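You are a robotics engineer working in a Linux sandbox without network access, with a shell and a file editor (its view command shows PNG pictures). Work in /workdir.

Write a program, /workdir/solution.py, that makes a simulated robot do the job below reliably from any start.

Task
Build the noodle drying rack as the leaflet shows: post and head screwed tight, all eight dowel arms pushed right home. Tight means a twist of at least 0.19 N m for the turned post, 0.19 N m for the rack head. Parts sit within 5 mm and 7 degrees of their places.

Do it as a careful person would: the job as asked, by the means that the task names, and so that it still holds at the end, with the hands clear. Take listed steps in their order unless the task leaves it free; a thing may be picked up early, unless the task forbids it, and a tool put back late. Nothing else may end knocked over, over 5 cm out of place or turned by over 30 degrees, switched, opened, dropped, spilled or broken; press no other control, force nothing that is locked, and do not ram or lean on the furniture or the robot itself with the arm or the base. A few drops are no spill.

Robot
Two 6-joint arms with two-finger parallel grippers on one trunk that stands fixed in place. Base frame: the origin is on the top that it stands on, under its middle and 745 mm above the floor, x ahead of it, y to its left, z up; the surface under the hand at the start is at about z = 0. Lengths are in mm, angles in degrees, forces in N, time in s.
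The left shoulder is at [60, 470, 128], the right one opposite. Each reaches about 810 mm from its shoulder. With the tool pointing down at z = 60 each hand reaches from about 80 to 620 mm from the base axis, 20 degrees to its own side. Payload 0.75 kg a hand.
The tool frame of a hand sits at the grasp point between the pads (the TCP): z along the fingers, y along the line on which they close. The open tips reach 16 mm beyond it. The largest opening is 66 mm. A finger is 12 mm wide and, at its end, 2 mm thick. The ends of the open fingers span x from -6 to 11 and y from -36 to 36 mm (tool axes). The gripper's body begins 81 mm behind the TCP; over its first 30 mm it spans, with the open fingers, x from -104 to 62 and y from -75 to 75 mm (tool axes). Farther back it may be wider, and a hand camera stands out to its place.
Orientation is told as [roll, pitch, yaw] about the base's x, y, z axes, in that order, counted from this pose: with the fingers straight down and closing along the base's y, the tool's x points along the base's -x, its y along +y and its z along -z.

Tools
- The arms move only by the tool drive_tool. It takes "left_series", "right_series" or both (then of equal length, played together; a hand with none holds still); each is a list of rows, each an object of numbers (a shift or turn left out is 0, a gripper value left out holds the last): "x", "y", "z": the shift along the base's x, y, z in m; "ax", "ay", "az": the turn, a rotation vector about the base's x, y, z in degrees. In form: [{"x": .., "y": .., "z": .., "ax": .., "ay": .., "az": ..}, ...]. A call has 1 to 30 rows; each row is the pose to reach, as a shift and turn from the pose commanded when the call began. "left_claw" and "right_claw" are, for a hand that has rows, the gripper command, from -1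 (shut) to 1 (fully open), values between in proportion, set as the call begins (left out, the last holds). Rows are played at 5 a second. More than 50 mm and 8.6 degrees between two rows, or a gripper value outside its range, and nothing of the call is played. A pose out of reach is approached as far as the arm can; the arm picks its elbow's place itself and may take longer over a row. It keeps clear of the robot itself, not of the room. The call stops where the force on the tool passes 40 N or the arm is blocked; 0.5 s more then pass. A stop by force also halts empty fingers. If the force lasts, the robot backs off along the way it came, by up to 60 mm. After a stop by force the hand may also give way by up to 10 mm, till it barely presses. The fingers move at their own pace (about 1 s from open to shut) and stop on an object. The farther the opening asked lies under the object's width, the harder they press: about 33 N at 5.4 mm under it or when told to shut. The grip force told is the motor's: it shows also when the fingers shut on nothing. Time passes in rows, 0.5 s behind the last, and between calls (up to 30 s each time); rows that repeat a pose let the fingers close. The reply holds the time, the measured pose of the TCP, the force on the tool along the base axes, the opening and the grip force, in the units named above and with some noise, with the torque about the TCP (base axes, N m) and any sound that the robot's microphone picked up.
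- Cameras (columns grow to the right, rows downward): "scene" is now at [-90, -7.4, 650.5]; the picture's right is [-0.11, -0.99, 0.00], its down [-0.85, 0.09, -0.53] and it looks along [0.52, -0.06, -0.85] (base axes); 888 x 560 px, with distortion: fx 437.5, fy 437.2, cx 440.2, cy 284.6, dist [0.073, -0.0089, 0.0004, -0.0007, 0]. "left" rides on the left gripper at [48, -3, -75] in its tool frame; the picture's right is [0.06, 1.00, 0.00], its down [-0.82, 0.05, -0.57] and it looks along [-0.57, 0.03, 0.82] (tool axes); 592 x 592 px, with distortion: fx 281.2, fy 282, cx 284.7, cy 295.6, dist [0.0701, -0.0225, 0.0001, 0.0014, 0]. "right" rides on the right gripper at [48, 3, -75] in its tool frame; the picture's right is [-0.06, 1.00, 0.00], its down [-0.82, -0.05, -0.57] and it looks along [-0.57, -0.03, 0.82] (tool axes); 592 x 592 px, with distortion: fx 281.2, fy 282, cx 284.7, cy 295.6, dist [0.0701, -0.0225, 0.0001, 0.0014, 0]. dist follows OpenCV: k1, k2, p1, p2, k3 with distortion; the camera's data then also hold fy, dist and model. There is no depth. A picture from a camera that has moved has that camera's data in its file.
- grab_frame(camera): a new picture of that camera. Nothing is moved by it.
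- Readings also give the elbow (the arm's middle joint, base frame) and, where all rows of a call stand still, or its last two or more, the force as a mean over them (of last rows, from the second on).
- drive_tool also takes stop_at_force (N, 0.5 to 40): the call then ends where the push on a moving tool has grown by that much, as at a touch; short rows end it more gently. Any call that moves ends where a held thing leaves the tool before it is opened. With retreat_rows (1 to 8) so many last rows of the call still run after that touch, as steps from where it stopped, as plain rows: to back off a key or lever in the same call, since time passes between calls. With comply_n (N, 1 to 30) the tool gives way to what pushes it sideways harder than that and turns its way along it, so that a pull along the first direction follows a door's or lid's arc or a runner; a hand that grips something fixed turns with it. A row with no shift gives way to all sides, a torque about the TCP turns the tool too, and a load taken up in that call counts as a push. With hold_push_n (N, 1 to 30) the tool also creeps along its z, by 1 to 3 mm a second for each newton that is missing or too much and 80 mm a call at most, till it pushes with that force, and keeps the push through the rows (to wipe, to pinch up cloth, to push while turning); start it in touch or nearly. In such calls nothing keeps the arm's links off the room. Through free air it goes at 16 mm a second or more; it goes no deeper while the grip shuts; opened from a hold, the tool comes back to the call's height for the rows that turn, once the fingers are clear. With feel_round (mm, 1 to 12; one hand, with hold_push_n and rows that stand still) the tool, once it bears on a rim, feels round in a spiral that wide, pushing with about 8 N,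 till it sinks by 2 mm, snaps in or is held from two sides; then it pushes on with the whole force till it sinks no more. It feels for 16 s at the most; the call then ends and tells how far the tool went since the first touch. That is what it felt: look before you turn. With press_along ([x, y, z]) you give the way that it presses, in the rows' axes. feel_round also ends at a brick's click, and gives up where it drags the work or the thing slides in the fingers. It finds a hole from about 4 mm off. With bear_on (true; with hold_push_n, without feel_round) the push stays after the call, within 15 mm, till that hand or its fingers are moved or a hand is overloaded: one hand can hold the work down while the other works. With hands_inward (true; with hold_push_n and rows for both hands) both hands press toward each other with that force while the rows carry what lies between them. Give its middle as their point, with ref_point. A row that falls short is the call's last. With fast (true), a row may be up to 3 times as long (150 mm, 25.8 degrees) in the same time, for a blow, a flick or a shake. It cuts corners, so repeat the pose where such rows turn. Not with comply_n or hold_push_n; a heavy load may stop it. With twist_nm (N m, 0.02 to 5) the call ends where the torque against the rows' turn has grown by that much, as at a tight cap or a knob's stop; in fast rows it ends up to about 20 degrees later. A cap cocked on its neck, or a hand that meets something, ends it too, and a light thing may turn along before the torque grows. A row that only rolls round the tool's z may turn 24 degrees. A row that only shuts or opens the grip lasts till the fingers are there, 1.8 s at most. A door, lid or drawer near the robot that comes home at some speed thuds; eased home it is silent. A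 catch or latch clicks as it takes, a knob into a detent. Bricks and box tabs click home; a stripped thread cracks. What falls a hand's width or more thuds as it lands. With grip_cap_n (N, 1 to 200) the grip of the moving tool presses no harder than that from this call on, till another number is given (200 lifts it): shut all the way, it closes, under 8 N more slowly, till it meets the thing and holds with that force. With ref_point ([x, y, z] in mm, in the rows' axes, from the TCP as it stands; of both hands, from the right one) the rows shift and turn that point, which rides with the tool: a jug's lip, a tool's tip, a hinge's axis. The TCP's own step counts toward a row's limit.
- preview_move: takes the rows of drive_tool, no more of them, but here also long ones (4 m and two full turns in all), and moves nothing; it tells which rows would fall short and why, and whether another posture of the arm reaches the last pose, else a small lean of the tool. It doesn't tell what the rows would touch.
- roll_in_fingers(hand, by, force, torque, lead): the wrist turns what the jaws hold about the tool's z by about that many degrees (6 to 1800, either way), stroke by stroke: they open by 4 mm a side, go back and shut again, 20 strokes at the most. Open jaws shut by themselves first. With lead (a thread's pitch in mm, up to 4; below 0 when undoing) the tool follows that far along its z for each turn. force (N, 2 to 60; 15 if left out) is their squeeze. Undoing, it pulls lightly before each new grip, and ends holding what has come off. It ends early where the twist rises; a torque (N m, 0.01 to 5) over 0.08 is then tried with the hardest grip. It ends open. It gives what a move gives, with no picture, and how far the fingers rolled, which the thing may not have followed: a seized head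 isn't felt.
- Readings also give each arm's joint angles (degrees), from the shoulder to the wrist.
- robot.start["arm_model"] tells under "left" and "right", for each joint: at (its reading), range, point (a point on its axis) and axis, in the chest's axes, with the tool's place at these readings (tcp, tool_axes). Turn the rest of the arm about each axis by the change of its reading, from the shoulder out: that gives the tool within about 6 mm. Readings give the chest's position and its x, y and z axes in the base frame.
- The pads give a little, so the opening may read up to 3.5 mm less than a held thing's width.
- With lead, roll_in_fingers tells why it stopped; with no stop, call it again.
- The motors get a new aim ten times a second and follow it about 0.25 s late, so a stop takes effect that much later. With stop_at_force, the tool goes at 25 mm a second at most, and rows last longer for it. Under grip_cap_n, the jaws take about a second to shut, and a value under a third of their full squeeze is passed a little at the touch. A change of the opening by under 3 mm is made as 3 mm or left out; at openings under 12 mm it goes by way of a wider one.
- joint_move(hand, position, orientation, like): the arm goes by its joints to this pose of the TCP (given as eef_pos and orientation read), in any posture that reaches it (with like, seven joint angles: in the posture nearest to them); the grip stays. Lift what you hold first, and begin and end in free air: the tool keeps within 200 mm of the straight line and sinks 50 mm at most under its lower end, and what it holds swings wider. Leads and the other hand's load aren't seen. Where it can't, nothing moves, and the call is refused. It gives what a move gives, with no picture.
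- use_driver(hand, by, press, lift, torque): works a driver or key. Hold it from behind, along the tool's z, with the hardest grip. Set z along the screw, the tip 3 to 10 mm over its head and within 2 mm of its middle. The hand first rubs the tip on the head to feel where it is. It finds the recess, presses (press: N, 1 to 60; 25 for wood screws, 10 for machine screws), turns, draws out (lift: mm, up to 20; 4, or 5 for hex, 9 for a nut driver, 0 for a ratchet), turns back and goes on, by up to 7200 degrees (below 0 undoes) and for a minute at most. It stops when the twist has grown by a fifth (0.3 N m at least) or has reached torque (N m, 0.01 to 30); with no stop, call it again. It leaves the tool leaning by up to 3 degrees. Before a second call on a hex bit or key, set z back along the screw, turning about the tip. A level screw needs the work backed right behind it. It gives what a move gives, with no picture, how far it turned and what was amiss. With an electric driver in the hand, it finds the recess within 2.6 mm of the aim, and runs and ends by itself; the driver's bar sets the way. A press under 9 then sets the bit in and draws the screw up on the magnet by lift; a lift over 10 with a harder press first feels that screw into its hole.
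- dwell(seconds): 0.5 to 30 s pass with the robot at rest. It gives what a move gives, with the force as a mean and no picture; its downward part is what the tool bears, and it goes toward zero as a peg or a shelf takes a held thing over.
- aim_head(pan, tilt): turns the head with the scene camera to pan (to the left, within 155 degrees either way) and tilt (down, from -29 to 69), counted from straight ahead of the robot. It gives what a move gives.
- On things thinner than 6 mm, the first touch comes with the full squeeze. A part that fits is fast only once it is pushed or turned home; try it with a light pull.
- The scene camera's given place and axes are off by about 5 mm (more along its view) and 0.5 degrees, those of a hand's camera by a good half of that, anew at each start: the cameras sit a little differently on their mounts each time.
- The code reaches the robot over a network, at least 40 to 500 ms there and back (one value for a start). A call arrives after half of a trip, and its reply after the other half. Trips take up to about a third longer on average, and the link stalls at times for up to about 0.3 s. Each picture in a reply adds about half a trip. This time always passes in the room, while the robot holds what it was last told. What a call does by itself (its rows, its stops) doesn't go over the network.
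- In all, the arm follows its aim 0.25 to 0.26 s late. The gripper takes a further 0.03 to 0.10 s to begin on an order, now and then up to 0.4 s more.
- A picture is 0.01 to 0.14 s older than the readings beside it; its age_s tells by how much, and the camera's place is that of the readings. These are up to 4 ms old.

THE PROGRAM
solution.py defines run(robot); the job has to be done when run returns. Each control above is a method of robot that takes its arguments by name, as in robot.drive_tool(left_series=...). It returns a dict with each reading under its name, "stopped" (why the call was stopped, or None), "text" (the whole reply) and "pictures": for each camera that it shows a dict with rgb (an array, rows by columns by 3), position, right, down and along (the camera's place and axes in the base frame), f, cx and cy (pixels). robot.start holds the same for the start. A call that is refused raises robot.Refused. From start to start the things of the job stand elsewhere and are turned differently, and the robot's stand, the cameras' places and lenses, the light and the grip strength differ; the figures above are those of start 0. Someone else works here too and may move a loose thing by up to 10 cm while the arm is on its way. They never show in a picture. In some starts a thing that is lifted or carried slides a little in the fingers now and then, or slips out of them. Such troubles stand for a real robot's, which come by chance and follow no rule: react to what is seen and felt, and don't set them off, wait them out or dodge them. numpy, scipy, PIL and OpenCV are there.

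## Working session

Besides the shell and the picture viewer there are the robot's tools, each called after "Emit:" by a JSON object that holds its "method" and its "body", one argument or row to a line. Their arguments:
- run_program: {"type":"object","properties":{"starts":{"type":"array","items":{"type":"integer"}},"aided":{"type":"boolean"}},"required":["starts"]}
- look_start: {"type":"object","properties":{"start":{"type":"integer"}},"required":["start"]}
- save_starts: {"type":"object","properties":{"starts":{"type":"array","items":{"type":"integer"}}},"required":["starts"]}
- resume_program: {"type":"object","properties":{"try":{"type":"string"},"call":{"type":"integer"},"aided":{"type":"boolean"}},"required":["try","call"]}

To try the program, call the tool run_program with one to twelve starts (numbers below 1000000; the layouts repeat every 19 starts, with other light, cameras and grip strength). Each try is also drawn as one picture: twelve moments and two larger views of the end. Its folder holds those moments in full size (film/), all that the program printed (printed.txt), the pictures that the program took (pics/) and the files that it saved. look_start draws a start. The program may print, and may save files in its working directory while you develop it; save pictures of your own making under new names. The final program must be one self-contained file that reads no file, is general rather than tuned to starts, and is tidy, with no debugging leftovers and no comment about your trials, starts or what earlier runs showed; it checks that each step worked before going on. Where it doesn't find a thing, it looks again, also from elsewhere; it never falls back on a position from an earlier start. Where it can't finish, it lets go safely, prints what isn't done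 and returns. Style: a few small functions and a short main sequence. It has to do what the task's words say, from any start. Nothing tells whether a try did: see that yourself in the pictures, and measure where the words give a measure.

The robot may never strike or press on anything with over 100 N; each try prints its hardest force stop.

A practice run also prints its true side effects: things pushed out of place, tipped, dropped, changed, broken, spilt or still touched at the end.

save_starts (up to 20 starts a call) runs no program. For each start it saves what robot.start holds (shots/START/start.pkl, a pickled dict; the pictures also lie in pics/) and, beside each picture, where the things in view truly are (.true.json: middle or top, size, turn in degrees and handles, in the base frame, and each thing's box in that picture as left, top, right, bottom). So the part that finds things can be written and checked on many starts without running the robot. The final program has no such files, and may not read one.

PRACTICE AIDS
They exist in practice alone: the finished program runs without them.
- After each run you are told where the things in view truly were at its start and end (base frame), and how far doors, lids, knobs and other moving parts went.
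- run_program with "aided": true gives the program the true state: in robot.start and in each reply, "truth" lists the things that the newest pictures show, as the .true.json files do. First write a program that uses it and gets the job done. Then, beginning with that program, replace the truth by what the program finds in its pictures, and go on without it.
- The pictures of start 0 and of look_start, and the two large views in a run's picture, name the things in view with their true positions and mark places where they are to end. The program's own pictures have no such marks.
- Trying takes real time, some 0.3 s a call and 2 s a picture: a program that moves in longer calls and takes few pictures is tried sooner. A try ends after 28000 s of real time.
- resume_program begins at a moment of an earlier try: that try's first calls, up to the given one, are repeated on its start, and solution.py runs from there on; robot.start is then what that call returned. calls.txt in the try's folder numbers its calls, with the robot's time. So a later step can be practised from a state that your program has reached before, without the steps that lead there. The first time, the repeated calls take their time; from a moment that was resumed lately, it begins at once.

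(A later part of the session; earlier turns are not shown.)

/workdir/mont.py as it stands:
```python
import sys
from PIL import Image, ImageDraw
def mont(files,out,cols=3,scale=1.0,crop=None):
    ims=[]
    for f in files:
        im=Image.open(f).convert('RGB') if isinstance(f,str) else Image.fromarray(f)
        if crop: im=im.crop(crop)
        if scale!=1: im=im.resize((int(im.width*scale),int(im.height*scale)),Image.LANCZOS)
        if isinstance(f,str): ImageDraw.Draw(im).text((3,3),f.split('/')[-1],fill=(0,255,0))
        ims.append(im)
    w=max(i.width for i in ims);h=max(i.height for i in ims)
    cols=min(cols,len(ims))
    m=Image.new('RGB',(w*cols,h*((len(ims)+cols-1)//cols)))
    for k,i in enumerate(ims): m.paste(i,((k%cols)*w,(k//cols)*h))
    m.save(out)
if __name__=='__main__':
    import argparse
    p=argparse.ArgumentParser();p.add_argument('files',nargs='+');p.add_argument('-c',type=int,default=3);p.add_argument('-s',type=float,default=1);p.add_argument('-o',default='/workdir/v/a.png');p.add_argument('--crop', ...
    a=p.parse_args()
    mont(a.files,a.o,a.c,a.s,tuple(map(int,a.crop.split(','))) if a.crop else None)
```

Emit:
{"method": "run_program", "body": {
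  "starts": [0],
  "aided": true
}}

```text
start 0: the program ran to its end; ended at 128 s after 55 calls; force stops 0; side effects: none; picture: runs/008_start0/film.png
truly, at the start (base frame, mm): noodle rack foot middle [260.0, 13.0, 20.0], turned 165.0 degrees; dowel arm middle [190.0, 326.0, 20.0], turned 6.0 degrees; dowel arm middle [195.0, 283.0, 20.0], turned 6.0 degrees; dowel arm middle [200.0, 241.0, 20.0], turned 6.0 degrees; dowel arm middle [205.0, 196.0, 20.0], turned 6.0 degrees; dowel arm middle [168.0, -180.0, 20.0], turned 1.0 degrees; dowel arm middle [169.0, -223.0, 20.0], turned 1.0 degrees; dowel arm middle [170.0, -266.0, 20.0], turned 1.0 degrees; dowel arm middle [171.0, -309.0, 20.0], turned 1.0 degrees; turned post middle [453.0, 318.0, 23.0], turned 85.0 degrees; rack head middle [327.0, -314.0, 28.0], turned -118.0 degrees; rack leaflet middle [524.0, -404.0, 133.0], turned -90.0 degrees; dowel rest middle [170.0, -246.0, 10.0], turned -89.0 degrees; dowel rest middle [198.0, 261.0, 10.0], turned -84.0 degrees
truly, at the end (base frame, mm): noodle rack foot middle [260.0, 13.0, 20.0], turned 165.0 degrees; dowel arm middle [190.0, 326.0, 20.0], turned 6.0 degrees; dowel arm middle [195.0, 283.0, 20.0], turned 6.0 degrees; dowel arm middle [200.0, 241.0, 20.0], turned 6.0 degrees; dowel arm middle [205.0, 196.0, 20.0], turned 6.0 degrees; dowel arm middle [168.0, -180.0, 20.0], turned 1.0 degrees; dowel arm middle [169.0, -223.0, 20.0], turned 1.0 degrees; dowel arm middle [170.0, -266.0, 20.0], turned 1.0 degrees; dowel arm middle [171.0, -309.0, 20.0], turned 1.0 degrees; turned post middle [399.0, 226.0, 95.0], turned 102.0 degrees; rack head middle [327.0, -314.0, 28.0], turned -118.0 degrees; dowel rest middle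 [198.0, 261.0, 10.0], turned -84.0 degrees; fine semolina bag middle [565.0, 520.0, 85.0], turned -80.0 degrees; rack leaflet middle [524.0, -404.0, 133.0], turned -90.0 degrees
.4 -1.  -0.1  0.1  0.6] [array([262.5,  12.4,  10.1]), array([ 328.8, -316. ,   27.6]), array([456.8, 311.4,  22.7])]
[[-0.4  0.6 -0.1  0.   0.1 -0. ]
 [ 0.3 -0.1  0.4  0.1  0.  -0.1]
 [-1.  -0.3  0.1  0.  -0.1  0. ]
 [ 0.3 -0.3  0.   0.2 -0.1  0.1]
 [ 0.   0.3 -0.2 -0.1 -0.  -0. ]
 [-0.4 -0.1 -0.4  0.  -0.   0. ]
 [ 0.3  0.   0.   0.  -0.   0. ]
 [ 0.1 -0.   0.5 -0.1 -0.1  0. ]
 [-0.   0.1 -0.3 -0.   0.1 -0. ]
 [ 0.1  0.1  0.1  0.   0.  -0. ]]
[   4.5   22.1  104.5   33.2   58.7 -108.6]
[455.8 303.9  22.5] [ 0.1  1.  -0. ] 0.6208333333333333
  settle left 1 [-0.  -0.3  0.2]
  settle left 1 [-0.3  0.3 -0.9]
grip t 98.8 p [457.6 331.3  21.4] z [ -2.5 -24.2] F [-1.2  0.1  3.7] T [-0.01, 0.02, -0.03] w 27.1 33.2 roll -108 []
  settle left 1 [ 0.7  0.6 -5.5]
[-0.2  1.6  6.7  0.4 -0.8  0. ] 0.2569060773480663
0 -0.1275439217877913 [ 55.5   7.6 131.6 -95.2  53.2 -47.2]
15 14.872456078212208 [ 58.9  13.7 122.  -79.3  65.6 -51.3]
30 29.872456078212203 [ 59.7  20.3 110.9 -67.8  77.8 -53. ]
45 44.87245607821221 [ 58.7  27.2  98.9 -59.   89.8 -53.3]
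60 59.8724560782122 [ 56.4  34.2  86.2 -51.9 101.9 -52.5]
75 74.87245607821221 [ 53.3  41.2  73.1 -45.9 114.  -50.7]
210 -150.1275439217878 [ 15.6  42.4  70.8  50.6 116.1  45.8]
225 -135.1275439217878 [ 12.4  35.4  84.   56.5 104.   47.9]
240 -120.12754392178783 [10.  28.4 96.7 63.4 91.9 48.9]
255 -105.12754392178779 [  8.7  21.5 108.9  71.8  79.9  48.7]
270 -90.1275439217878 [  9.1  14.8 120.2  82.8  67.7  47.3]
285 -75.12754392178782 [ 12.    8.6 130.1  97.7  55.4  43.8]
300 -60.12754392178779 [ 18.1   3.3 137.8 119.5  43.   35.6]
315 -45.1275439217878 [ 27.6   0.1 142.3 154.6  32.9  16.2]
330 -30.12754392178782 [  38.8   -0.2  142.7 -156.9   31.8  -15.5]
345 -15.127543921787787 [  48.8    2.6  138.8 -118.7   40.9  -37.7]
[-1.4  1.7 -3.6  0.8  2.3 -0. ] 0.3323943661971831
  settle left 2 [-2.1  0.6 -1.6]
down t 113.7 p [400.8 218.6 114.7] z [ 13.3 -51. ] F [ 4.9 -0.8 -1.8] T [-0.39, 0.0, -0.18] w 26.9 33.1 roll 45 ["stopped in row 2 (left hand): the force on the tool changed by as much as was asked; the commanded pose now lies on the row's line, as far along as the tool got"]
open t 115.4 p [400.4 219.  112.8] z [ 13.3 -50.7] F [ 4.3 -0.1 -3.2] T [-0.26, 0.0, -0.12] w 66.0 0.0 roll 45 []
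   truth {'name': 'turned post', 'centre': [399.0, 226.0, 95.0], 'yaw': 102.0, 'tilt': 0, 'foot_top_z': [0.0, 189.0]}
   truth {'name': 'turned post', 'centre': [399.0, 226.0, 95.0], 'yaw': 102.0, 'tilt': 0, 'foot_top_z': [0.0, 189.0]}
```

```bash
cd /workdir; tail -22 runs/008_start0/calls.txt | tr '\n' ';'; python3 mont.py $(ls runs/008_start0/pics/*left.png | tail -6) -s 0.75
```

```text
34 94.5 s grab_frame;35 96.3 s drive_tool;36 97.3 s drive_tool;37 98.8 s drive_tool;38 98.9 s grab_frame;39 101.1 s drive_tool;40 101.2 s grab_frame;41 105.9 s drive_tool;42 109.7 s drive_tool;43 109.8 s grab_frame;44 111.4 s drive_tool;45 112.2 s drive_tool;46 113.7 s drive_tool;47 113.8 s grab_frame;48 115.4 s drive_tool;49 117.0 s drive_tool;50 119.0 s drive_tool;51 123.2 s drive_tool;52 127.1 s drive_tool;53 127.2 s grab_frame;54 128.2 s drive_tool;55 128.3 s grab_frame;
```

View /workdir/v/a.png

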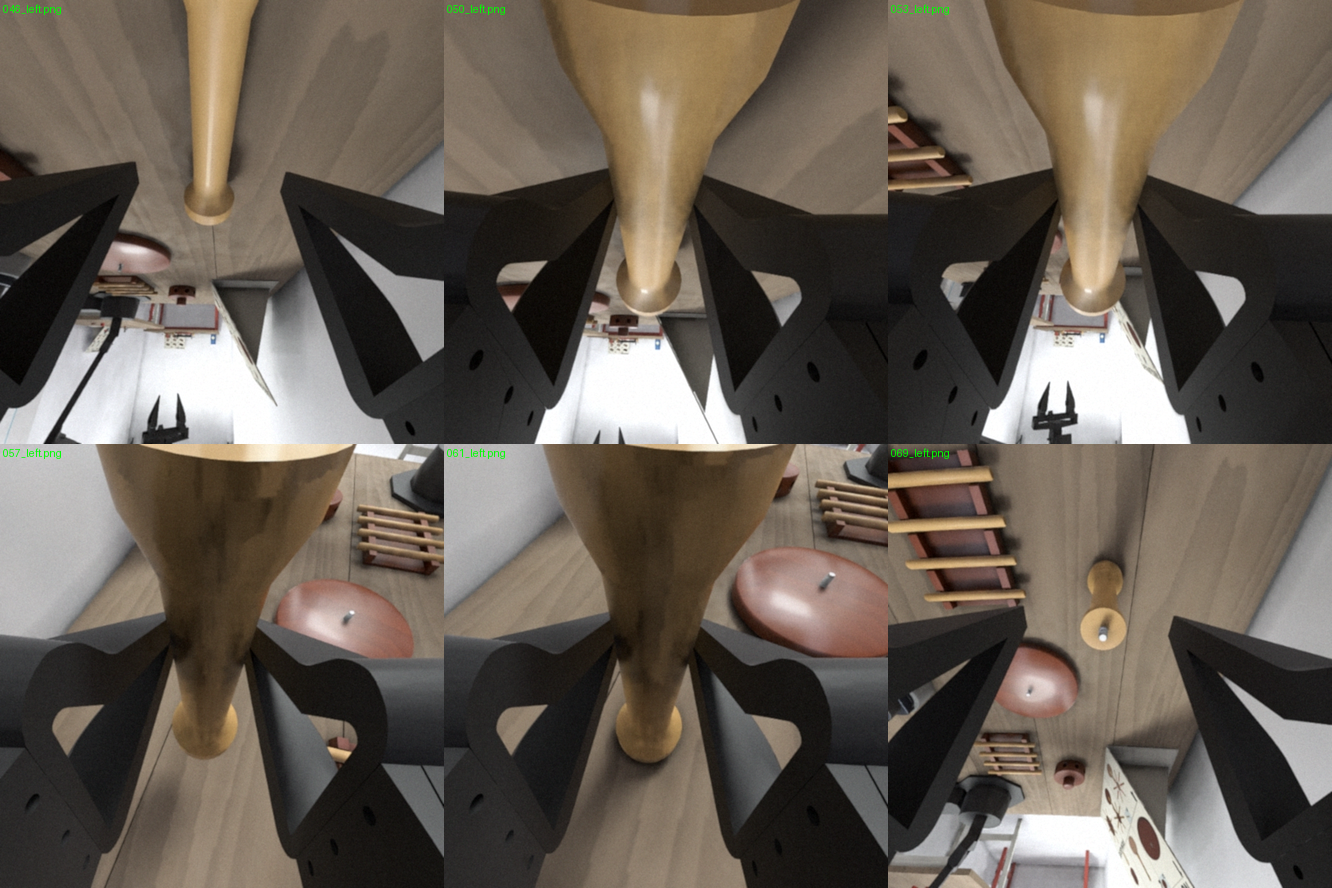

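```bash
cd /workdir && ls && wc -l core.py arms.py exp.py solution.py && cat core.py
```

```text
__pycache__
arms.py
ba.py
core.py
dev.py
errm.py
exp.py
geo.py
kin.py
mont.py
pfr.py
pics
plot.py
runs
sfm.py
shots
solution.py
start0
t_cal.py
t_find.py
v
vis.py
  354 core.py
  142 arms.py
   44 exp.py
   22 solution.py
  562 total
"""Builds the noodle drying rack: post onto the foot, head onto the post, eight dowels into the head.

Lengths are in mm and angles in degrees. A pose is a 4 x 4 matrix in the base frame.
"""
import cv2
import numpy as np
from numpy.linalg import inv, norm
from scipy.ndimage import gaussian_filter1d
from scipy.spatial.transform import Rotation

X, Y, Z = np.eye(3)
DOWNWARD = np.diag([-1.0, 1.0, -1.0, 1.0])


class Trouble(Exception):
    """A step did not work."""


# ---------------------------------------------------------------- geometry

def unit(v):
    return v / np.maximum(norm(v, axis=-1, keepdims=True), 1e-9)


def motion(shift=(0, 0, 0), turn=(0, 0, 0)):
    """The pose made of a shift and a rotation vector."""
    pose = np.eye(4)
    pose[:3, :3] = cv2.Rodrigues(np.radians(np.array(turn, float)))[0]
    pose[:3, 3] = shift
    return pose


def swing(point, turn):
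    """The motion that turns about a point."""
    return motion(point, turn) @ motion(-np.asarray(point, float))


def turn_of(pose):
    return Rotation.from_matrix(pose[:3, :3]).as_rotvec(degrees=True)


def apply(pose, points):
    return np.asarray(points, float) @ pose[:3, :3].T + pose[:3, 3]


def from_axes(point, axes):
    pose = motion(point)
    u, _, v = np.linalg.svd(np.array(axes, float).T)
    pose[:3, :3] = u @ v
    return pose


def heading(angle):
    return np.array([np.cos(np.radians(angle)), np.sin(np.radians(angle)), 0.0])


def bearing(v):
    return np.degrees(np.arctan2(v[1], v[0]))


def wrap(angle, period=360):
    return (angle + period / 2) % period - period / 2


def hand_pose(point, facing, lean=0):
    """A tool pose whose camera looks toward the bearing `facing`, the fingers leaning that way too."""
    return motion(point, Z * facing) @ motion(turn=-Y * lean) @ DOWNWARD


def between(a, b, share):
    pose = motion(turn=turn_of(b @ inv(a)) * share) @ a
    pose[:3, 3] = a[:3, 3] + (b - a)[:3, 3] * share
    return pose


class Unknown:
    """Numbers to be fitted to pictures, each expected to be zero within its spread."""

    def __init__(self, spread):
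        self.spread = np.array(spread, float)
        self.value = np.zeros(len(spread))

    def motion(self):
        return motion(self.value[:3], self.value[3:])


# ---------------------------------------------------------------- shapes

RING = 72


class Shape:
    """A turned part: its (radius, height) profile, and the sign of its wood's tint."""

    def __init__(self, name, tint, profile):
        self.name, self.tint = name, tint
        self.profile = np.array(profile, float)
        self.length = self.profile[-1, 1]
        around = np.array([heading(a) for a in np.arange(RING) * 360 / RING])
        self.mesh = np.concatenate([around * r + Z * z for r, z in self.profile])


FOOT = Shape("foot", -1, [(94, 0), (95, 2), (95, 15), (60, 20)])
POST = Shape("post", 1, [(26, 0), (26, 16), (15.3, 32), (15, 141), (19.3, 162.5), (19.3, 176)])
HEAD = Shape("head", -1, [(45, 0.5), (45, 29), (15.3, 29.2), (15.3, 52), (11.5, 55)])
DOWEL = Shape("dowel", 1, [(5.1, 0), (6.1, 1), (6.1, 149), (5.1, 150)])


class Part:
    """A shape at a place. The spread of its offset is given along and about its own axes."""

    def __init__(self, shape, pose, spread):
        self.shape, self.rough = shape, pose
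        self.offset = Unknown(spread)
        self.unknowns = [self.offset]

    @property
    def pose(self):
        return self.rough @ self.offset.motion()

    def at(self, height):
        return apply(self.pose, Z * height)

    @property
    def middle(self):
        return self.at(self.shape.length / 2)

    @property
    def axis(self):
        return self.pose[:3, 2]

    def outline(self, view):
        """Points of the silhouette, and the outward normals there in the picture."""
        mesh = apply(self.pose, self.shape.mesh)
        local = apply(inv(view.pose), mesh)
        flat = (local[:, :2] / np.maximum(local[:, 2:], 1)).astype(np.float32)
        pixels = view.project(mesh)
        filled = np.zeros(view.tint.shape, np.uint8)
        sides = [np.zeros((0, 2), int)]
        for i in range(0, len(mesh) - RING, RING):
            if local[i:i + 2 * RING, 2].min() > 15:
                hull = i + cv2.convexHull(flat[i:i + 2 * RING], returnPoints=False).ravel()
                cv2.fillConvexPoly(filled, np.round(pixels[hull] * 16).astype(np.int32), 1, shift=4)
                sides.append(np.c_[hull, np.roll(hull, -1)])
        a, b = np.concatenate(sides).T
        run = np.r_[0, np.cumsum(norm(pixels[b] - pixels[a], axis=1))]
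        marks = np.arange(1, run[-1], 3)
        k = np.searchsorted(run, marks) - 1
        step = mesh[b[k]] - mesh[a[k]]
        points = mesh[a[k]] + step * ((marks - run[k]) / (run[k + 1] - run[k]))[:, None]
        spots, normals = view.normals(points, step)
        keep = view.shows(spots) & (sample(filled.astype(np.float32), spots + 1.6 * normals) < 0.3)
        return points[keep], normals[keep]

    def contrast(self, view):
        """A picture in which the part is bright and its surroundings are about zero."""
        return np.clip(view.tint * self.shape.tint, -0.03, 0.22)


# ---------------------------------------------------------------- pictures

def sample(image, spots):
    """The image's values at an array of (column, row) spots."""
    if spots.size == 0:
        return np.zeros(spots.shape[:-1] + image.shape[2:])
    grid = spots.reshape(len(spots), -1, 2).astype(np.float32)
    values = cv2.remap(image, grid, None, cv2.INTER_LINEAR, borderMode=cv2.BORDER_REPLICATE)
    return values.reshape(spots.shape[:-1] + image.shape[2:])


def camera_pose(picture):
    return from_axes(picture["position"], [picture["right"], picture["down"], picture["along"]])


class View:
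    """A picture. Its tint is below zero on red wood, above zero on pale wood and near zero elsewhere."""

    def __init__(self, picture, mount, arm=None):
        self.rgb = picture["rgb"].astype(np.float32)
        log = np.log(cv2.GaussianBlur(self.rgb, (0, 0), 1.0) + 6)
        tint = 2 * log[..., 1] - log[..., 0] - log[..., 2]
        self.tint = tint - np.median(tint)
        self.light = log.mean(axis=2)
        self.focal = np.array([picture["f"], picture["fy"]])
        self.centre = np.array([picture["cx"], picture["cy"]])
        self.dist = picture["dist"]
        self.told, self.mount, self.arm = camera_pose(picture), mount, arm
        self.unknowns = [mount]
        if arm:
            self.joints = arm.solve(self.told @ inv(arm.camera), arm.joints)[0]
            self.play = Unknown([1, 1, 1, 0.25, 0.25, 0.25])
            self.unknowns += [arm.offsets, self.play]

    @property
    def tool(self):
        return self.arm.forward(self.joints + self.arm.offsets.value) @ self.play.motion()

    @property
    def pose(self):
        return (self.tool @ self.arm.camera if self.arm else self.told) @ self.mount.motion()

    def project(self, points):
        local = apply(inv(self.pose), points)
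        x, y = np.moveaxis(np.clip(local[..., :2] / np.maximum(local[..., 2:], 1), -3, 3), -1, 0)
        k1, k2, p1, p2, k3 = self.dist
        r2 = np.minimum(x * x + y * y, 2.6)
        gain = 1 + r2 * (k1 + r2 * (k2 + r2 * k3))
        bent = [x * gain + 2 * p1 * x * y + p2 * (r2 + 2 * x * x), y * gain + 2 * p2 * x * y + p1 * (r2 + 2 * y * y)]
        return np.stack(bent, axis=-1) * self.focal + self.centre

    def normals(self, points, tangents):
        spots = self.project(points)
        along = unit(self.project(points + 0.05 * unit(tangents)) - spots)
        return spots, along[:, ::-1] * [1, -1]

    def shows(self, spots, margin=5):
        return ((spots > margin) & (spots < np.array(self.tint.shape[::-1]) - 1 - margin)).all(axis=-1)


def find_edges(view, contrast, spots, normals, reach):
    """How many pixels along each normal the part truly ends; NaN where no edge shows."""
    def across(image, offsets):
        line = spots[:, None] + offsets[..., None] * normals[:, None]
        return sum(sample(image, line + k * normals[:, None, ::-1] * [1, -1]) for k in (-1.5, 0, 1.5)) / 3

    rows = np.arange(len(spots))
    wide = np.arange(-reach - 4, reach + 4.1, 0.5)
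    drop = -8 * gaussian_filter1d(across(contrast, wide[None]), 2.5, axis=1, order=1)[:, 7:-7]
    wide = wide[7:-7]
    k = (drop * (1 - 0.3 * (wide / wide[-1]) ** 2)).argmax(axis=1)
    near = np.arange(-4, 4.1, 0.5)
    slope = norm(gaussian_filter1d(across(view.rgb, wide[k, None] + near), 1.3, axis=1, order=1), axis=2)
    j = (slope * np.exp(-near ** 2 / 12))[:, 3:-3].argmax(axis=1) + 3
    a, b, c = slope[rows, j - 1], slope[rows, j], slope[rows, j + 1]
    found = (drop[rows, k] > 0.045) & (k > 0) & (k < len(wide) - 1) & (b >= np.maximum(a, c))
    return np.where(found, wide[k] + near[j] + 0.25 * (a - c) / np.minimum(a - 2 * b + c, -1e-6), np.nan)


def measure(view, part, reach):
    """The part's outline points, their normals and how far the picture's edges lie from them."""
    points, normals = part.outline(view)
    if len(points) == 0:
        return points, normals, np.zeros(0)
    return points, normals, find_edges(view, part.contrast(view), view.project(points), normals, reach)


def support(view, part):
    """The share of the part's outline that the picture bears out."""
    gaps = measure(view, part, 3)[2]
    return (np.abs(gaps) < 1.2).sum() / max(len(gaps), 30)


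def sensitivity(thing, columns, count):
    """How a view or part shifts and turns in the base frame with each of the unknowns."""
    matrix, back = np.zeros((6, count)), inv(thing.pose)
    for unknown in thing.unknowns:
        for i, column in enumerate(columns.get(unknown, [])):
            unknown.value[i] += 1e-3
            change = thing.pose @ back
            unknown.value[i] -= 1e-3
            matrix[:, column] = np.r_[change[:3, 3], change[2, 1], change[0, 2], change[1, 0]] / 1e-3
    return matrix


def fit(views, parts, also=(), reaches=(12, 7, 4, 3, 2)):
    """Moves the parts, and changes the unknowns in `also`, till the outlines lie on the pictures' edges."""
    unknowns = list(dict.fromkeys([u for part in parts for u in part.unknowns] + list(also)))
    ends = np.cumsum([len(u.value) for u in unknowns])
    columns = {u: np.arange(end - len(u.value), end) for u, end in zip(unknowns, ends)}
    stiffness = np.concatenate([u.spread for u in unknowns]) ** -2.0
    for reach in reaches:
        moves = {thing: sensitivity(thing, columns, ends[-1]) for thing in [*views, *parts]}
        slopes, gaps = [], []
        for view in views:
            for part in parts:
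                points, normals, gap = measure(view, part, reach)
                found = ~np.isnan(gap)
                points, normals = points[found], normals[found]
                shifted = view.project(points + 0.01 * np.eye(3)[:, None]) - view.project(points)
                pull = (shifted * normals).sum(axis=2).T / 0.01
                slopes.append(np.c_[pull, np.cross(points, pull)] @ (moves[part] - moves[view]))
                gaps.append(gap[found])
        slopes, gaps = np.concatenate(slopes), np.concatenate(gaps)
        value = np.concatenate([u.value for u in unknowns])
        step = np.zeros(len(value))
        for scale in np.array([3, 2, 1.4, 1, 1]) * reach / 4:
            weighted = slopes.T / (1 + ((gaps - slopes @ step) / scale) ** 2) ** 2
            step = np.linalg.solve(weighted @ slopes + np.diag(stiffness), weighted @ gaps - stiffness * value)
        for unknown in unknowns:
            unknown.value += step[columns[unknown]]


# ---------------------------------------------------------------- finding things

CELL = 2.5
TABLE = np.stack(np.meshgrid(np.arange(-80, 720, CELL), np.arange(-640, 660, CELL), indexing="ij"), axis=-1)


def standing(shape, point):
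    return Part(shape, motion([point[0], point[1], 0]), [15, 15, 0.3, 0.2, 0.2, 0.01])


def lying(shape, middle, angle):
    """A part on its side, its own x pointing down and its top toward the bearing `angle`."""
    droop = 2.4 if shape is POST else 0
    pose = motion(middle, Z * angle) @ motion(turn=Y * (90 + droop)) @ motion(-Z * shape.length / 2)
    return Part(shape, pose, [1, 15, 15, 8, 0.5, 0.01])


def footprint(shape, angle):
    """A filter that answers 1 to the shape seen from above: upright, or lying along `angle`."""
    grid = np.stack(np.meshgrid(*[np.arange(-46, 47) * CELL] * 2, indexing="ij"), axis=-1)
    if angle is None:
        inside = norm(grid, axis=2) < shape.profile[:, 0].max()
    else:
        along, aside = grid @ heading(angle)[:2] + shape.length / 2, grid @ heading(angle + 90)[:2]
        inside = np.abs(aside) < np.interp(along, *shape.profile.T[::-1], left=0, right=0)
    rim = (cv2.dilate(inside.astype(np.uint8), cv2.getStructuringElement(cv2.MORPH_ELLIPSE, (11, 11))) > 0) & ~inside
    return (inside / inside.sum() - rim / rim.sum()).astype(np.float32)


def candidates(view, shape, height, angles, count):
    """The likeliest (point, angle) pairs for a shape whose widest part is `height` above the table."""
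    ground = np.dstack([TABLE, np.full(TABLE.shape[:2], height)])
    spots = view.project(ground)
    tint = sample(view.tint, spots) * shape.tint * view.shows(spots, 0)
    wood = (np.clip((tint - 0.04) / 0.08, 0, 1) * (tint < 0.45 if shape.tint > 0 else 1)).astype(np.float32)
    answers = np.array([cv2.filter2D(wood, -1, footprint(shape, angle)) for angle in angles])
    best = answers.max(axis=0)
    for _ in range(count):
        i, j = np.unravel_index(best.argmax(), best.shape)
        if best[i, j] < 0.3:
            return
        angle = angles[answers[:, i, j].argmax()]
        yield ground[i, j], angle
        apart = TABLE - TABLE[i, j]
        along = heading(angle or 0)[:2]
        apart = apart - np.clip(apart @ along, -60, 60)[..., None] * along * (angle is not None)
        best[norm(apart, axis=2) < shape.profile[:, 0].max() + 8] = 0


def find(view, shape, upright, height, count=3):
    """The parts of this shape that the picture shows on the table, the clearest first."""
    angles = [None] if upright else np.arange(0, 360, 10) if shape is POST else np.arange(0, 180, 5)
    found = []
    for point, angle in candidates(view, shape, height, angles, count):
        options = [standing(shape, point)] if upright else [lying(shape, point, angle)]
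        if shape is POST and not upright:
            options.append(lying(shape, point, angle + 180))
        for part in options:
            fit([view], [part], reaches=(10, 7, 4, 3, 2) if view.arm else (6, 4, 3, 2))
            part.support = support(view, part)
        found.append(max(options, key=lambda part: part.support))
    return sorted([part for part in found if part.support > 0.45], key=lambda part: -part.support)
```

```bash
cd /workdir && cat arms.py exp.py solution.py; ls runs; cat mont.py
```

```text
from core import *
# ---------------------------------------------------------------- arms

JOINTS = [0, 1, 3, 4, 5, 6]
OPEN = 66.0
WRIST = 200.0
FRICTION = np.array([0.1, 0.55, 0.18, 0.05, 0.1, 0.1])


class Arm:
    """One arm. Its true pose is its reading plus joint offsets that are fitted to its camera's pictures."""

    def __init__(self, robot, name):
        self.robot, self.name = robot, name
        self.side = 1 if name == "left" else -1
        model, chest = robot.start["arm_model"][name], np.array(robot.start["chest position"])
        self.zero = np.array(model["at"])[JOINTS]
        self.limits = np.array(model["range"])[JOINTS].T
        self.pivots = np.array(model["point"])[JOINTS] + chest
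        self.axes = unit(np.array(model["axis"])[JOINTS])
        self.zero_pose = from_axes(model["tcp"] + chest, model["tool_axes"])
        self.camera = inv(self.zero_pose) @ camera_pose(robot.start["pictures"][name])
        self.offsets = Unknown([2.5, 0.7, 0.7, 2.5, 2.5, 2.5])
        self.mount = Unknown([2.5, 2.5, 2.5, 0.4, 0.4, 0.4])
        self.sense = np.zeros(6)
        self.read(robot.start)

    def read(self, reply):
        told = motion(reply[self.name + "_eef_pos"])
        told[:3, :3] = Rotation.from_euler("xyz", reply[self.name + "_orientation"], degrees=True).as_matrix()
        self.joints = self.solve(told @ DOWNWARD, np.array(reply[self.name + "_joint angles"])[JOINTS])[0]
        self.width = reply[self.name + "_width"]
        self.force = np.array(reply.get(self.name + "_mean force", reply[self.name + "_wrist_force"]))

    def links(self, joints):
        poses = [np.eye(4)]
        for pivot, axis, angle in zip(self.pivots, self.axes, joints - self.zero):
            poses.append(poses[-1] @ swing(pivot, axis * angle))
        return np.array(poses[1:])

    def forward(self, joints):
        return self.links(joints)[-1] @ self.zero_pose

    def solve(self, goal, joints):
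        """The joint angles for a pose, found from nearby ones, and by how much they miss it."""
        for _ in range(40):
            links = self.links(joints)
            pose = links[-1] @ self.zero_pose
            miss = np.r_[(goal - pose)[:3, 3], 200 * np.radians(turn_of(goal @ inv(pose)))]
            if norm(miss) < 0.03:
                break
            axes = np.einsum("nij,nj->ni", links[:, :3, :3], self.axes)
            pivots = np.einsum("nij,nj->ni", links[:, :3, :3], self.pivots) + links[:, :3, 3]
            slopes = np.c_[np.cross(axes, pose[:3, 3] - pivots), 200 * axes]
            step = np.degrees(np.linalg.solve(slopes @ slopes.T + 100 * np.eye(6), slopes @ miss))
            joints = np.clip(joints + step * min(1, 25 / np.abs(step).max()), *self.limits)
        return joints, norm(miss)

    @property
    def pose(self):
        return self.forward(self.joints + self.offsets.value)

    def look(self):
        return View(self.robot.grab_frame(camera=self.name)["pictures"][self.name], self.mount, self)

    def call(self, control, **arguments):
        reply = getattr(self.robot, control)(**arguments)
        for arm in (self, self.other):
            arm.read(reply)
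        return reply

    def posture(self, goal):
        """The motor angles for a true pose, with the elbow up and the wrist unflipped; None if out of reach."""
        wrist = apply(goal, -Z * WRIST) - self.pivots[0]
        for forearm, roll in ((0, 0), (0, 120), (0, -120), (90, -60), (-90, 60), (90, 120), (-90, -120)):
            joints, miss = self.solve(goal, np.array([-self.side * bearing(wrist), 10, 90, forearm, 70, roll]))
            joints = joints - self.offsets.value
            if miss < 1 and joints[4] > 15 and (np.abs(joints - self.limits) > 1).all():
                return joints
        return None

    def play(self, path, opening=None, **options):
        """Drives through motor angles, leading each joint by its friction wherever it reverses."""
        now, before, rows = self.forward(self.joints), self.sense, []
        for last, joints in zip([self.joints, *path], path):
            self.sense = np.clip(self.sense + (joints - last) / 0.15, -1, 1)
            pose = self.forward(joints + FRICTION * (self.sense - before))
            row = np.r_[(pose - now)[:3, 3] / 1000, turn_of(pose @ inv(now))]
            rows.append(dict(zip(("x", "y", "z", "ax", "ay", "az"), row.tolist())))
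        options[self.name + "_series"] = rows
        if opening is not None:
            options[self.name + "_claw"] = 2 * opening / OPEN - 1
        return self.call("drive_tool", **options)

    def hold(self, rows, opening=None, **options):
        return self.play([self.joints] * rows, opening, **options)

    def move(self, goal, step=20, opening=None, **options):
        """Moves in a straight line to a true pose."""
        now, path = self.pose, [self.joints]
        count = int(min(30, max(norm((goal - now)[:3, 3]) / step, norm(turn_of(goal @ inv(now))) / 6) + 1))
        for i in range(count):
            joints = self.solve(between(now, goal, (i + 1) / count), path[-1] + self.offsets.value)[0]
            path.append(joints - self.offsets.value)
        return self.play(path[1:], opening, **options)

    def settle(self, goal, within=2.0, point=(0, 0, 0), tries=6):
        """Moves to a true pose and corrects until the tool's `point` is that near to its place."""
        for i in range(tries):
            miss = norm(apply(goal, point) - apply(self.pose, point))
            if miss < within and norm(turn_of(goal @ inv(self.pose))) < 1.5:
                break
            self.move(goal if miss > 5 else between(self.pose, goal, 0.8))
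        print('  settle',self.name,i,(apply(self.pose, point)-apply(goal, point)).round(1))

    def travel(self, goal, opening=None):
        """Moves joint by joint through free air."""
        end = self.posture(goal)
        if end is None:
            raise Trouble(f"the {self.name} hand cannot reach {goal[:3, 3].round()}")
        count = int(np.abs(end - self.joints).max() / 6 + 1)
        while True:
            path = np.linspace(self.joints, end, count + 1)
            poses = [self.forward(joints) for joints in path]
            if all(norm((b - a)[:3, 3]) < 32 and norm(turn_of(b @ inv(a))) < 6.5 for a, b in zip(poses, poses[1:])):
                break
            count += 1
        for chunk in np.array_split(path[1:], count // 24 + 1):
            self.play(chunk, opening)


def aim(view, parts):
    """Turns a hand camera's view so that the parts fall roughly where its picture shows them."""
    drawn = np.zeros(view.tint.shape, np.float32)
    for part in parts:
        points = part.outline(view)[0]
        if len(points) > 10:
            cv2.fillConvexPoly(drawn, cv2.convexHull(view.project(points).astype(np.int32)), part.shape.tint)
    seen = cv2.copyMakeBorder(np.clip(view.tint, -0.15, 0.15), *[50] * 4, cv2.BORDER_CONSTANT)
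    right, down = np.array(cv2.minMaxLoc(cv2.matchTemplate(seen, drawn, cv2.TM_CCORR))[3]) - 50
    turn = view.arm.camera[:3, :3] @ np.degrees([down, -right, 0]) / (1.25 * view.focal[0])
    view.play.value += np.r_[swing(view.arm.camera[:3, 3], turn)[:3, 3], turn]
from arms import *
import pickle
np.set_printoptions(suppress=True,precision=1,linewidth=200)
def mkarms(robot):
    L,R=Arm(robot,'left'),Arm(robot,'right'); L.other=R;R.other=L; return L,R
def park(a): a.travel(hand_pose([270,a.side*560,330],-a.side*60))
def scene(robot,sm): return View(robot.grab_frame(camera='scene')['pictures']['scene'],sm)
def calibrate(robot,L,R):
    sm=Unknown([3,3,5,.5,.5,.5])
    for a in(L,R): park(a)
    sv=scene(robot,sm)
    parts=find(sv,FOOT,1,12,1)+find(sv,HEAD,1,22,1)+find(sv,POST,0,23,1)+find(sv,DOWEL,0,20,10)[:8]
    views=[sv]
    for a in(L,R):
        s=a.side; c=np.mean([p.middle for p in parts[3:] if p.middle[1]*s>0],axis=0)*[1,1,0]
        for face,back,z,lean in((-90,-10,200,0),(-20,30,190,-10),(-160,80,180,5),(60,100,200,-15),(-90,30,150,15)):
            face=face*s
            a.travel(hand_pose(c-heading(face)*back+Z*z,face,lean))
            v=a.look(); aim(v,parts); views.append(v)
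            fit(views,parts,[u for w in views for u in w.unknowns],reaches=(16,10,5))
        park(a)
    fit(views,parts,[u for w in views for u in w.unknowns],reaches=(6,4,3,2,2))
    for a in(L,R): print(a.name,a.offsets.value,a.mount.value)
    print(sm.value,[p.middle for p in parts[:3]])
    print(np.array([v.play.value for v in views[1:]]))
    pickle.dump(dict(L=(L.offsets.value,L.mount.value,L.camera),R=(R.offsets.value,R.mount.value,R.camera),sm=sm.value,start={k:v for k,v in robot.start.items()}),open('cal.pkl','wb'))
    return sm,parts
def restore(robot,run):
    import types
    c=pickle.load(open(f'/workdir/runs/{run}/cal.pkl','rb'))
    L,R=mkarms(types.SimpleNamespace(start=c['start'])); sm=Unknown([3,3,5,.5,.5,.5]); sm.value=c['sm']
    for a,k in((L,'L'),(R,'R')): a.offsets.value,a.mount.value,a.camera=c[k]; a.robot=robot
    L.call('dwell',seconds=0.5)
    return L,R,sm
def err(a,g): return np.r_[(a.pose-g)[:3,3],turn_of(a.pose@inv(g))]
def up(T,h): return motion(Z*h)@T
def say(a,r,tag=''):
    extra=[l for l in r['text'].split('\n') if not l.startswith(('left','right','time_s','chest','head pan'))]
    print(tag,'t',r['time_s'],'p',a.pose[:3,3],'z',(a.pose[:3,2]*57.3)[:2],'F',a.force,'T',r[a.name+'_torque'],'w',a.width,r[a.name+'_grip_force'],'roll',round(a.joints[5]),extra)
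def tru(r,name):
    for t in r.get('truth',[]):
        if name in t['name']: print('   truth',{k:v for k,v in t.items() if k not in('size',)})
def inhand(a,shape,T,spread=(3,3,5,4,4,.01)):
    v=a.look(); p=Part(shape,T,spread); fit([v],[p]); return p,v
import sys; sys.path.insert(0,'/workdir')
from exp import *
def run(robot):
    L,R=mkarms(robot); sm,parts=calibrate(robot,L,R)
    foot,head,post=parts[:3]
    a=L; face=bearing(post.axis)+180
    g=hand_pose(post.at(115)+2*Z,face,25); print(a.posture(g))
    a.travel(up(g,200)); a.move(up(g,80)); v=a.look(); post=find(v,POST,0,23,1)[0]; print(post.middle,post.axis,post.support)
    g=hand_pose(post.at(115)+2*Z,bearing(post.axis)+180,25)
    a.settle(up(g,25),3); a.settle(g,3); r=a.hold(1,0); say(a,r,'grip'); a.look()
    held=inv(a.pose)@post.pose
    a.settle(up(a.pose,130),10); p,v=inhand(a,POST,a.pose@held); print(p.offset.value,support(v,p)); held=inv(v.tool)@p.pose
    best=[]
    for az in range(0,360,15):
        T=motion([400,220,0],Z*az)@inv(held); q=a.posture(T)
        if q is not None and a.posture(up(T,80)) is not None: print(az,bearing(T[:3,2]),q); best.append((abs(wrap(bearing(T[:3,2])+75)),T))
    T=min(best,key=lambda b:b[0])[1]
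    a.travel(up(T,80)); p,v=inhand(a,POST,a.pose@held); print(p.offset.value,support(v,p))
    a.settle(up(T,12),3); r=a.move(up(T,-15),stop_at_force=6); say(a,r,'down'); a.look()
    r=a.hold(1,66); say(a,r,'open'); tru(r,'post')
    a.move(motion(-a.pose[:3,2]*70+Z*20)@a.pose); a.move(up(a.pose,120)); 
    a.travel(hand_pose([400,260,270],-90)); v=a.look(); r=a.hold(1); tru(r,'post'); scene(robot,sm)
002_start0
003_start0
004_start0
005_start0
006_start0
007_start0
008_start0
import sys
from PIL import Image, ImageDraw
def mont(files,out,cols=3,scale=1.0,crop=None):
    ims=[]
    for f in files:
        im=Image.open(f).convert('RGB') if isinstance(f,str) else Image.fromarray(f)
        if crop: im=im.crop(crop)
        if scale!=1: im=im.resize((int(im.width*scale),int(im.height*scale)),Image.LANCZOS)
        if isinstance(f,str): ImageDraw.Draw(im).text((3,3),f.split('/')[-1],fill=(0,255,0))
        ims.append(im)
    w=max(i.width for i in ims);h=max(i.height for i in ims)
    cols=min(cols,len(ims))
    m=Image.new('RGB',(w*cols,h*((len(ims)+cols-1)//cols)))
    for k,i in enumerate(ims): m.paste(i,((k%cols)*w,(k//cols)*h))
    m.save(out)
if __name__=='__main__':
    import argparse
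    p=argparse.ArgumentParser();p.add_argument('files',nargs='+');p.add_argument('-c',type=int,default=3);p.add_argument('-s',type=float,default=1);p.add_argument('-o',default='/workdir/v/a.png');p.add_argument('--crop',default=None)
    a=p.parse_args()
    mont(a.files,a.o,a.c,a.s,tuple(map(int,a.crop.split(','))) if a.crop else None)
```

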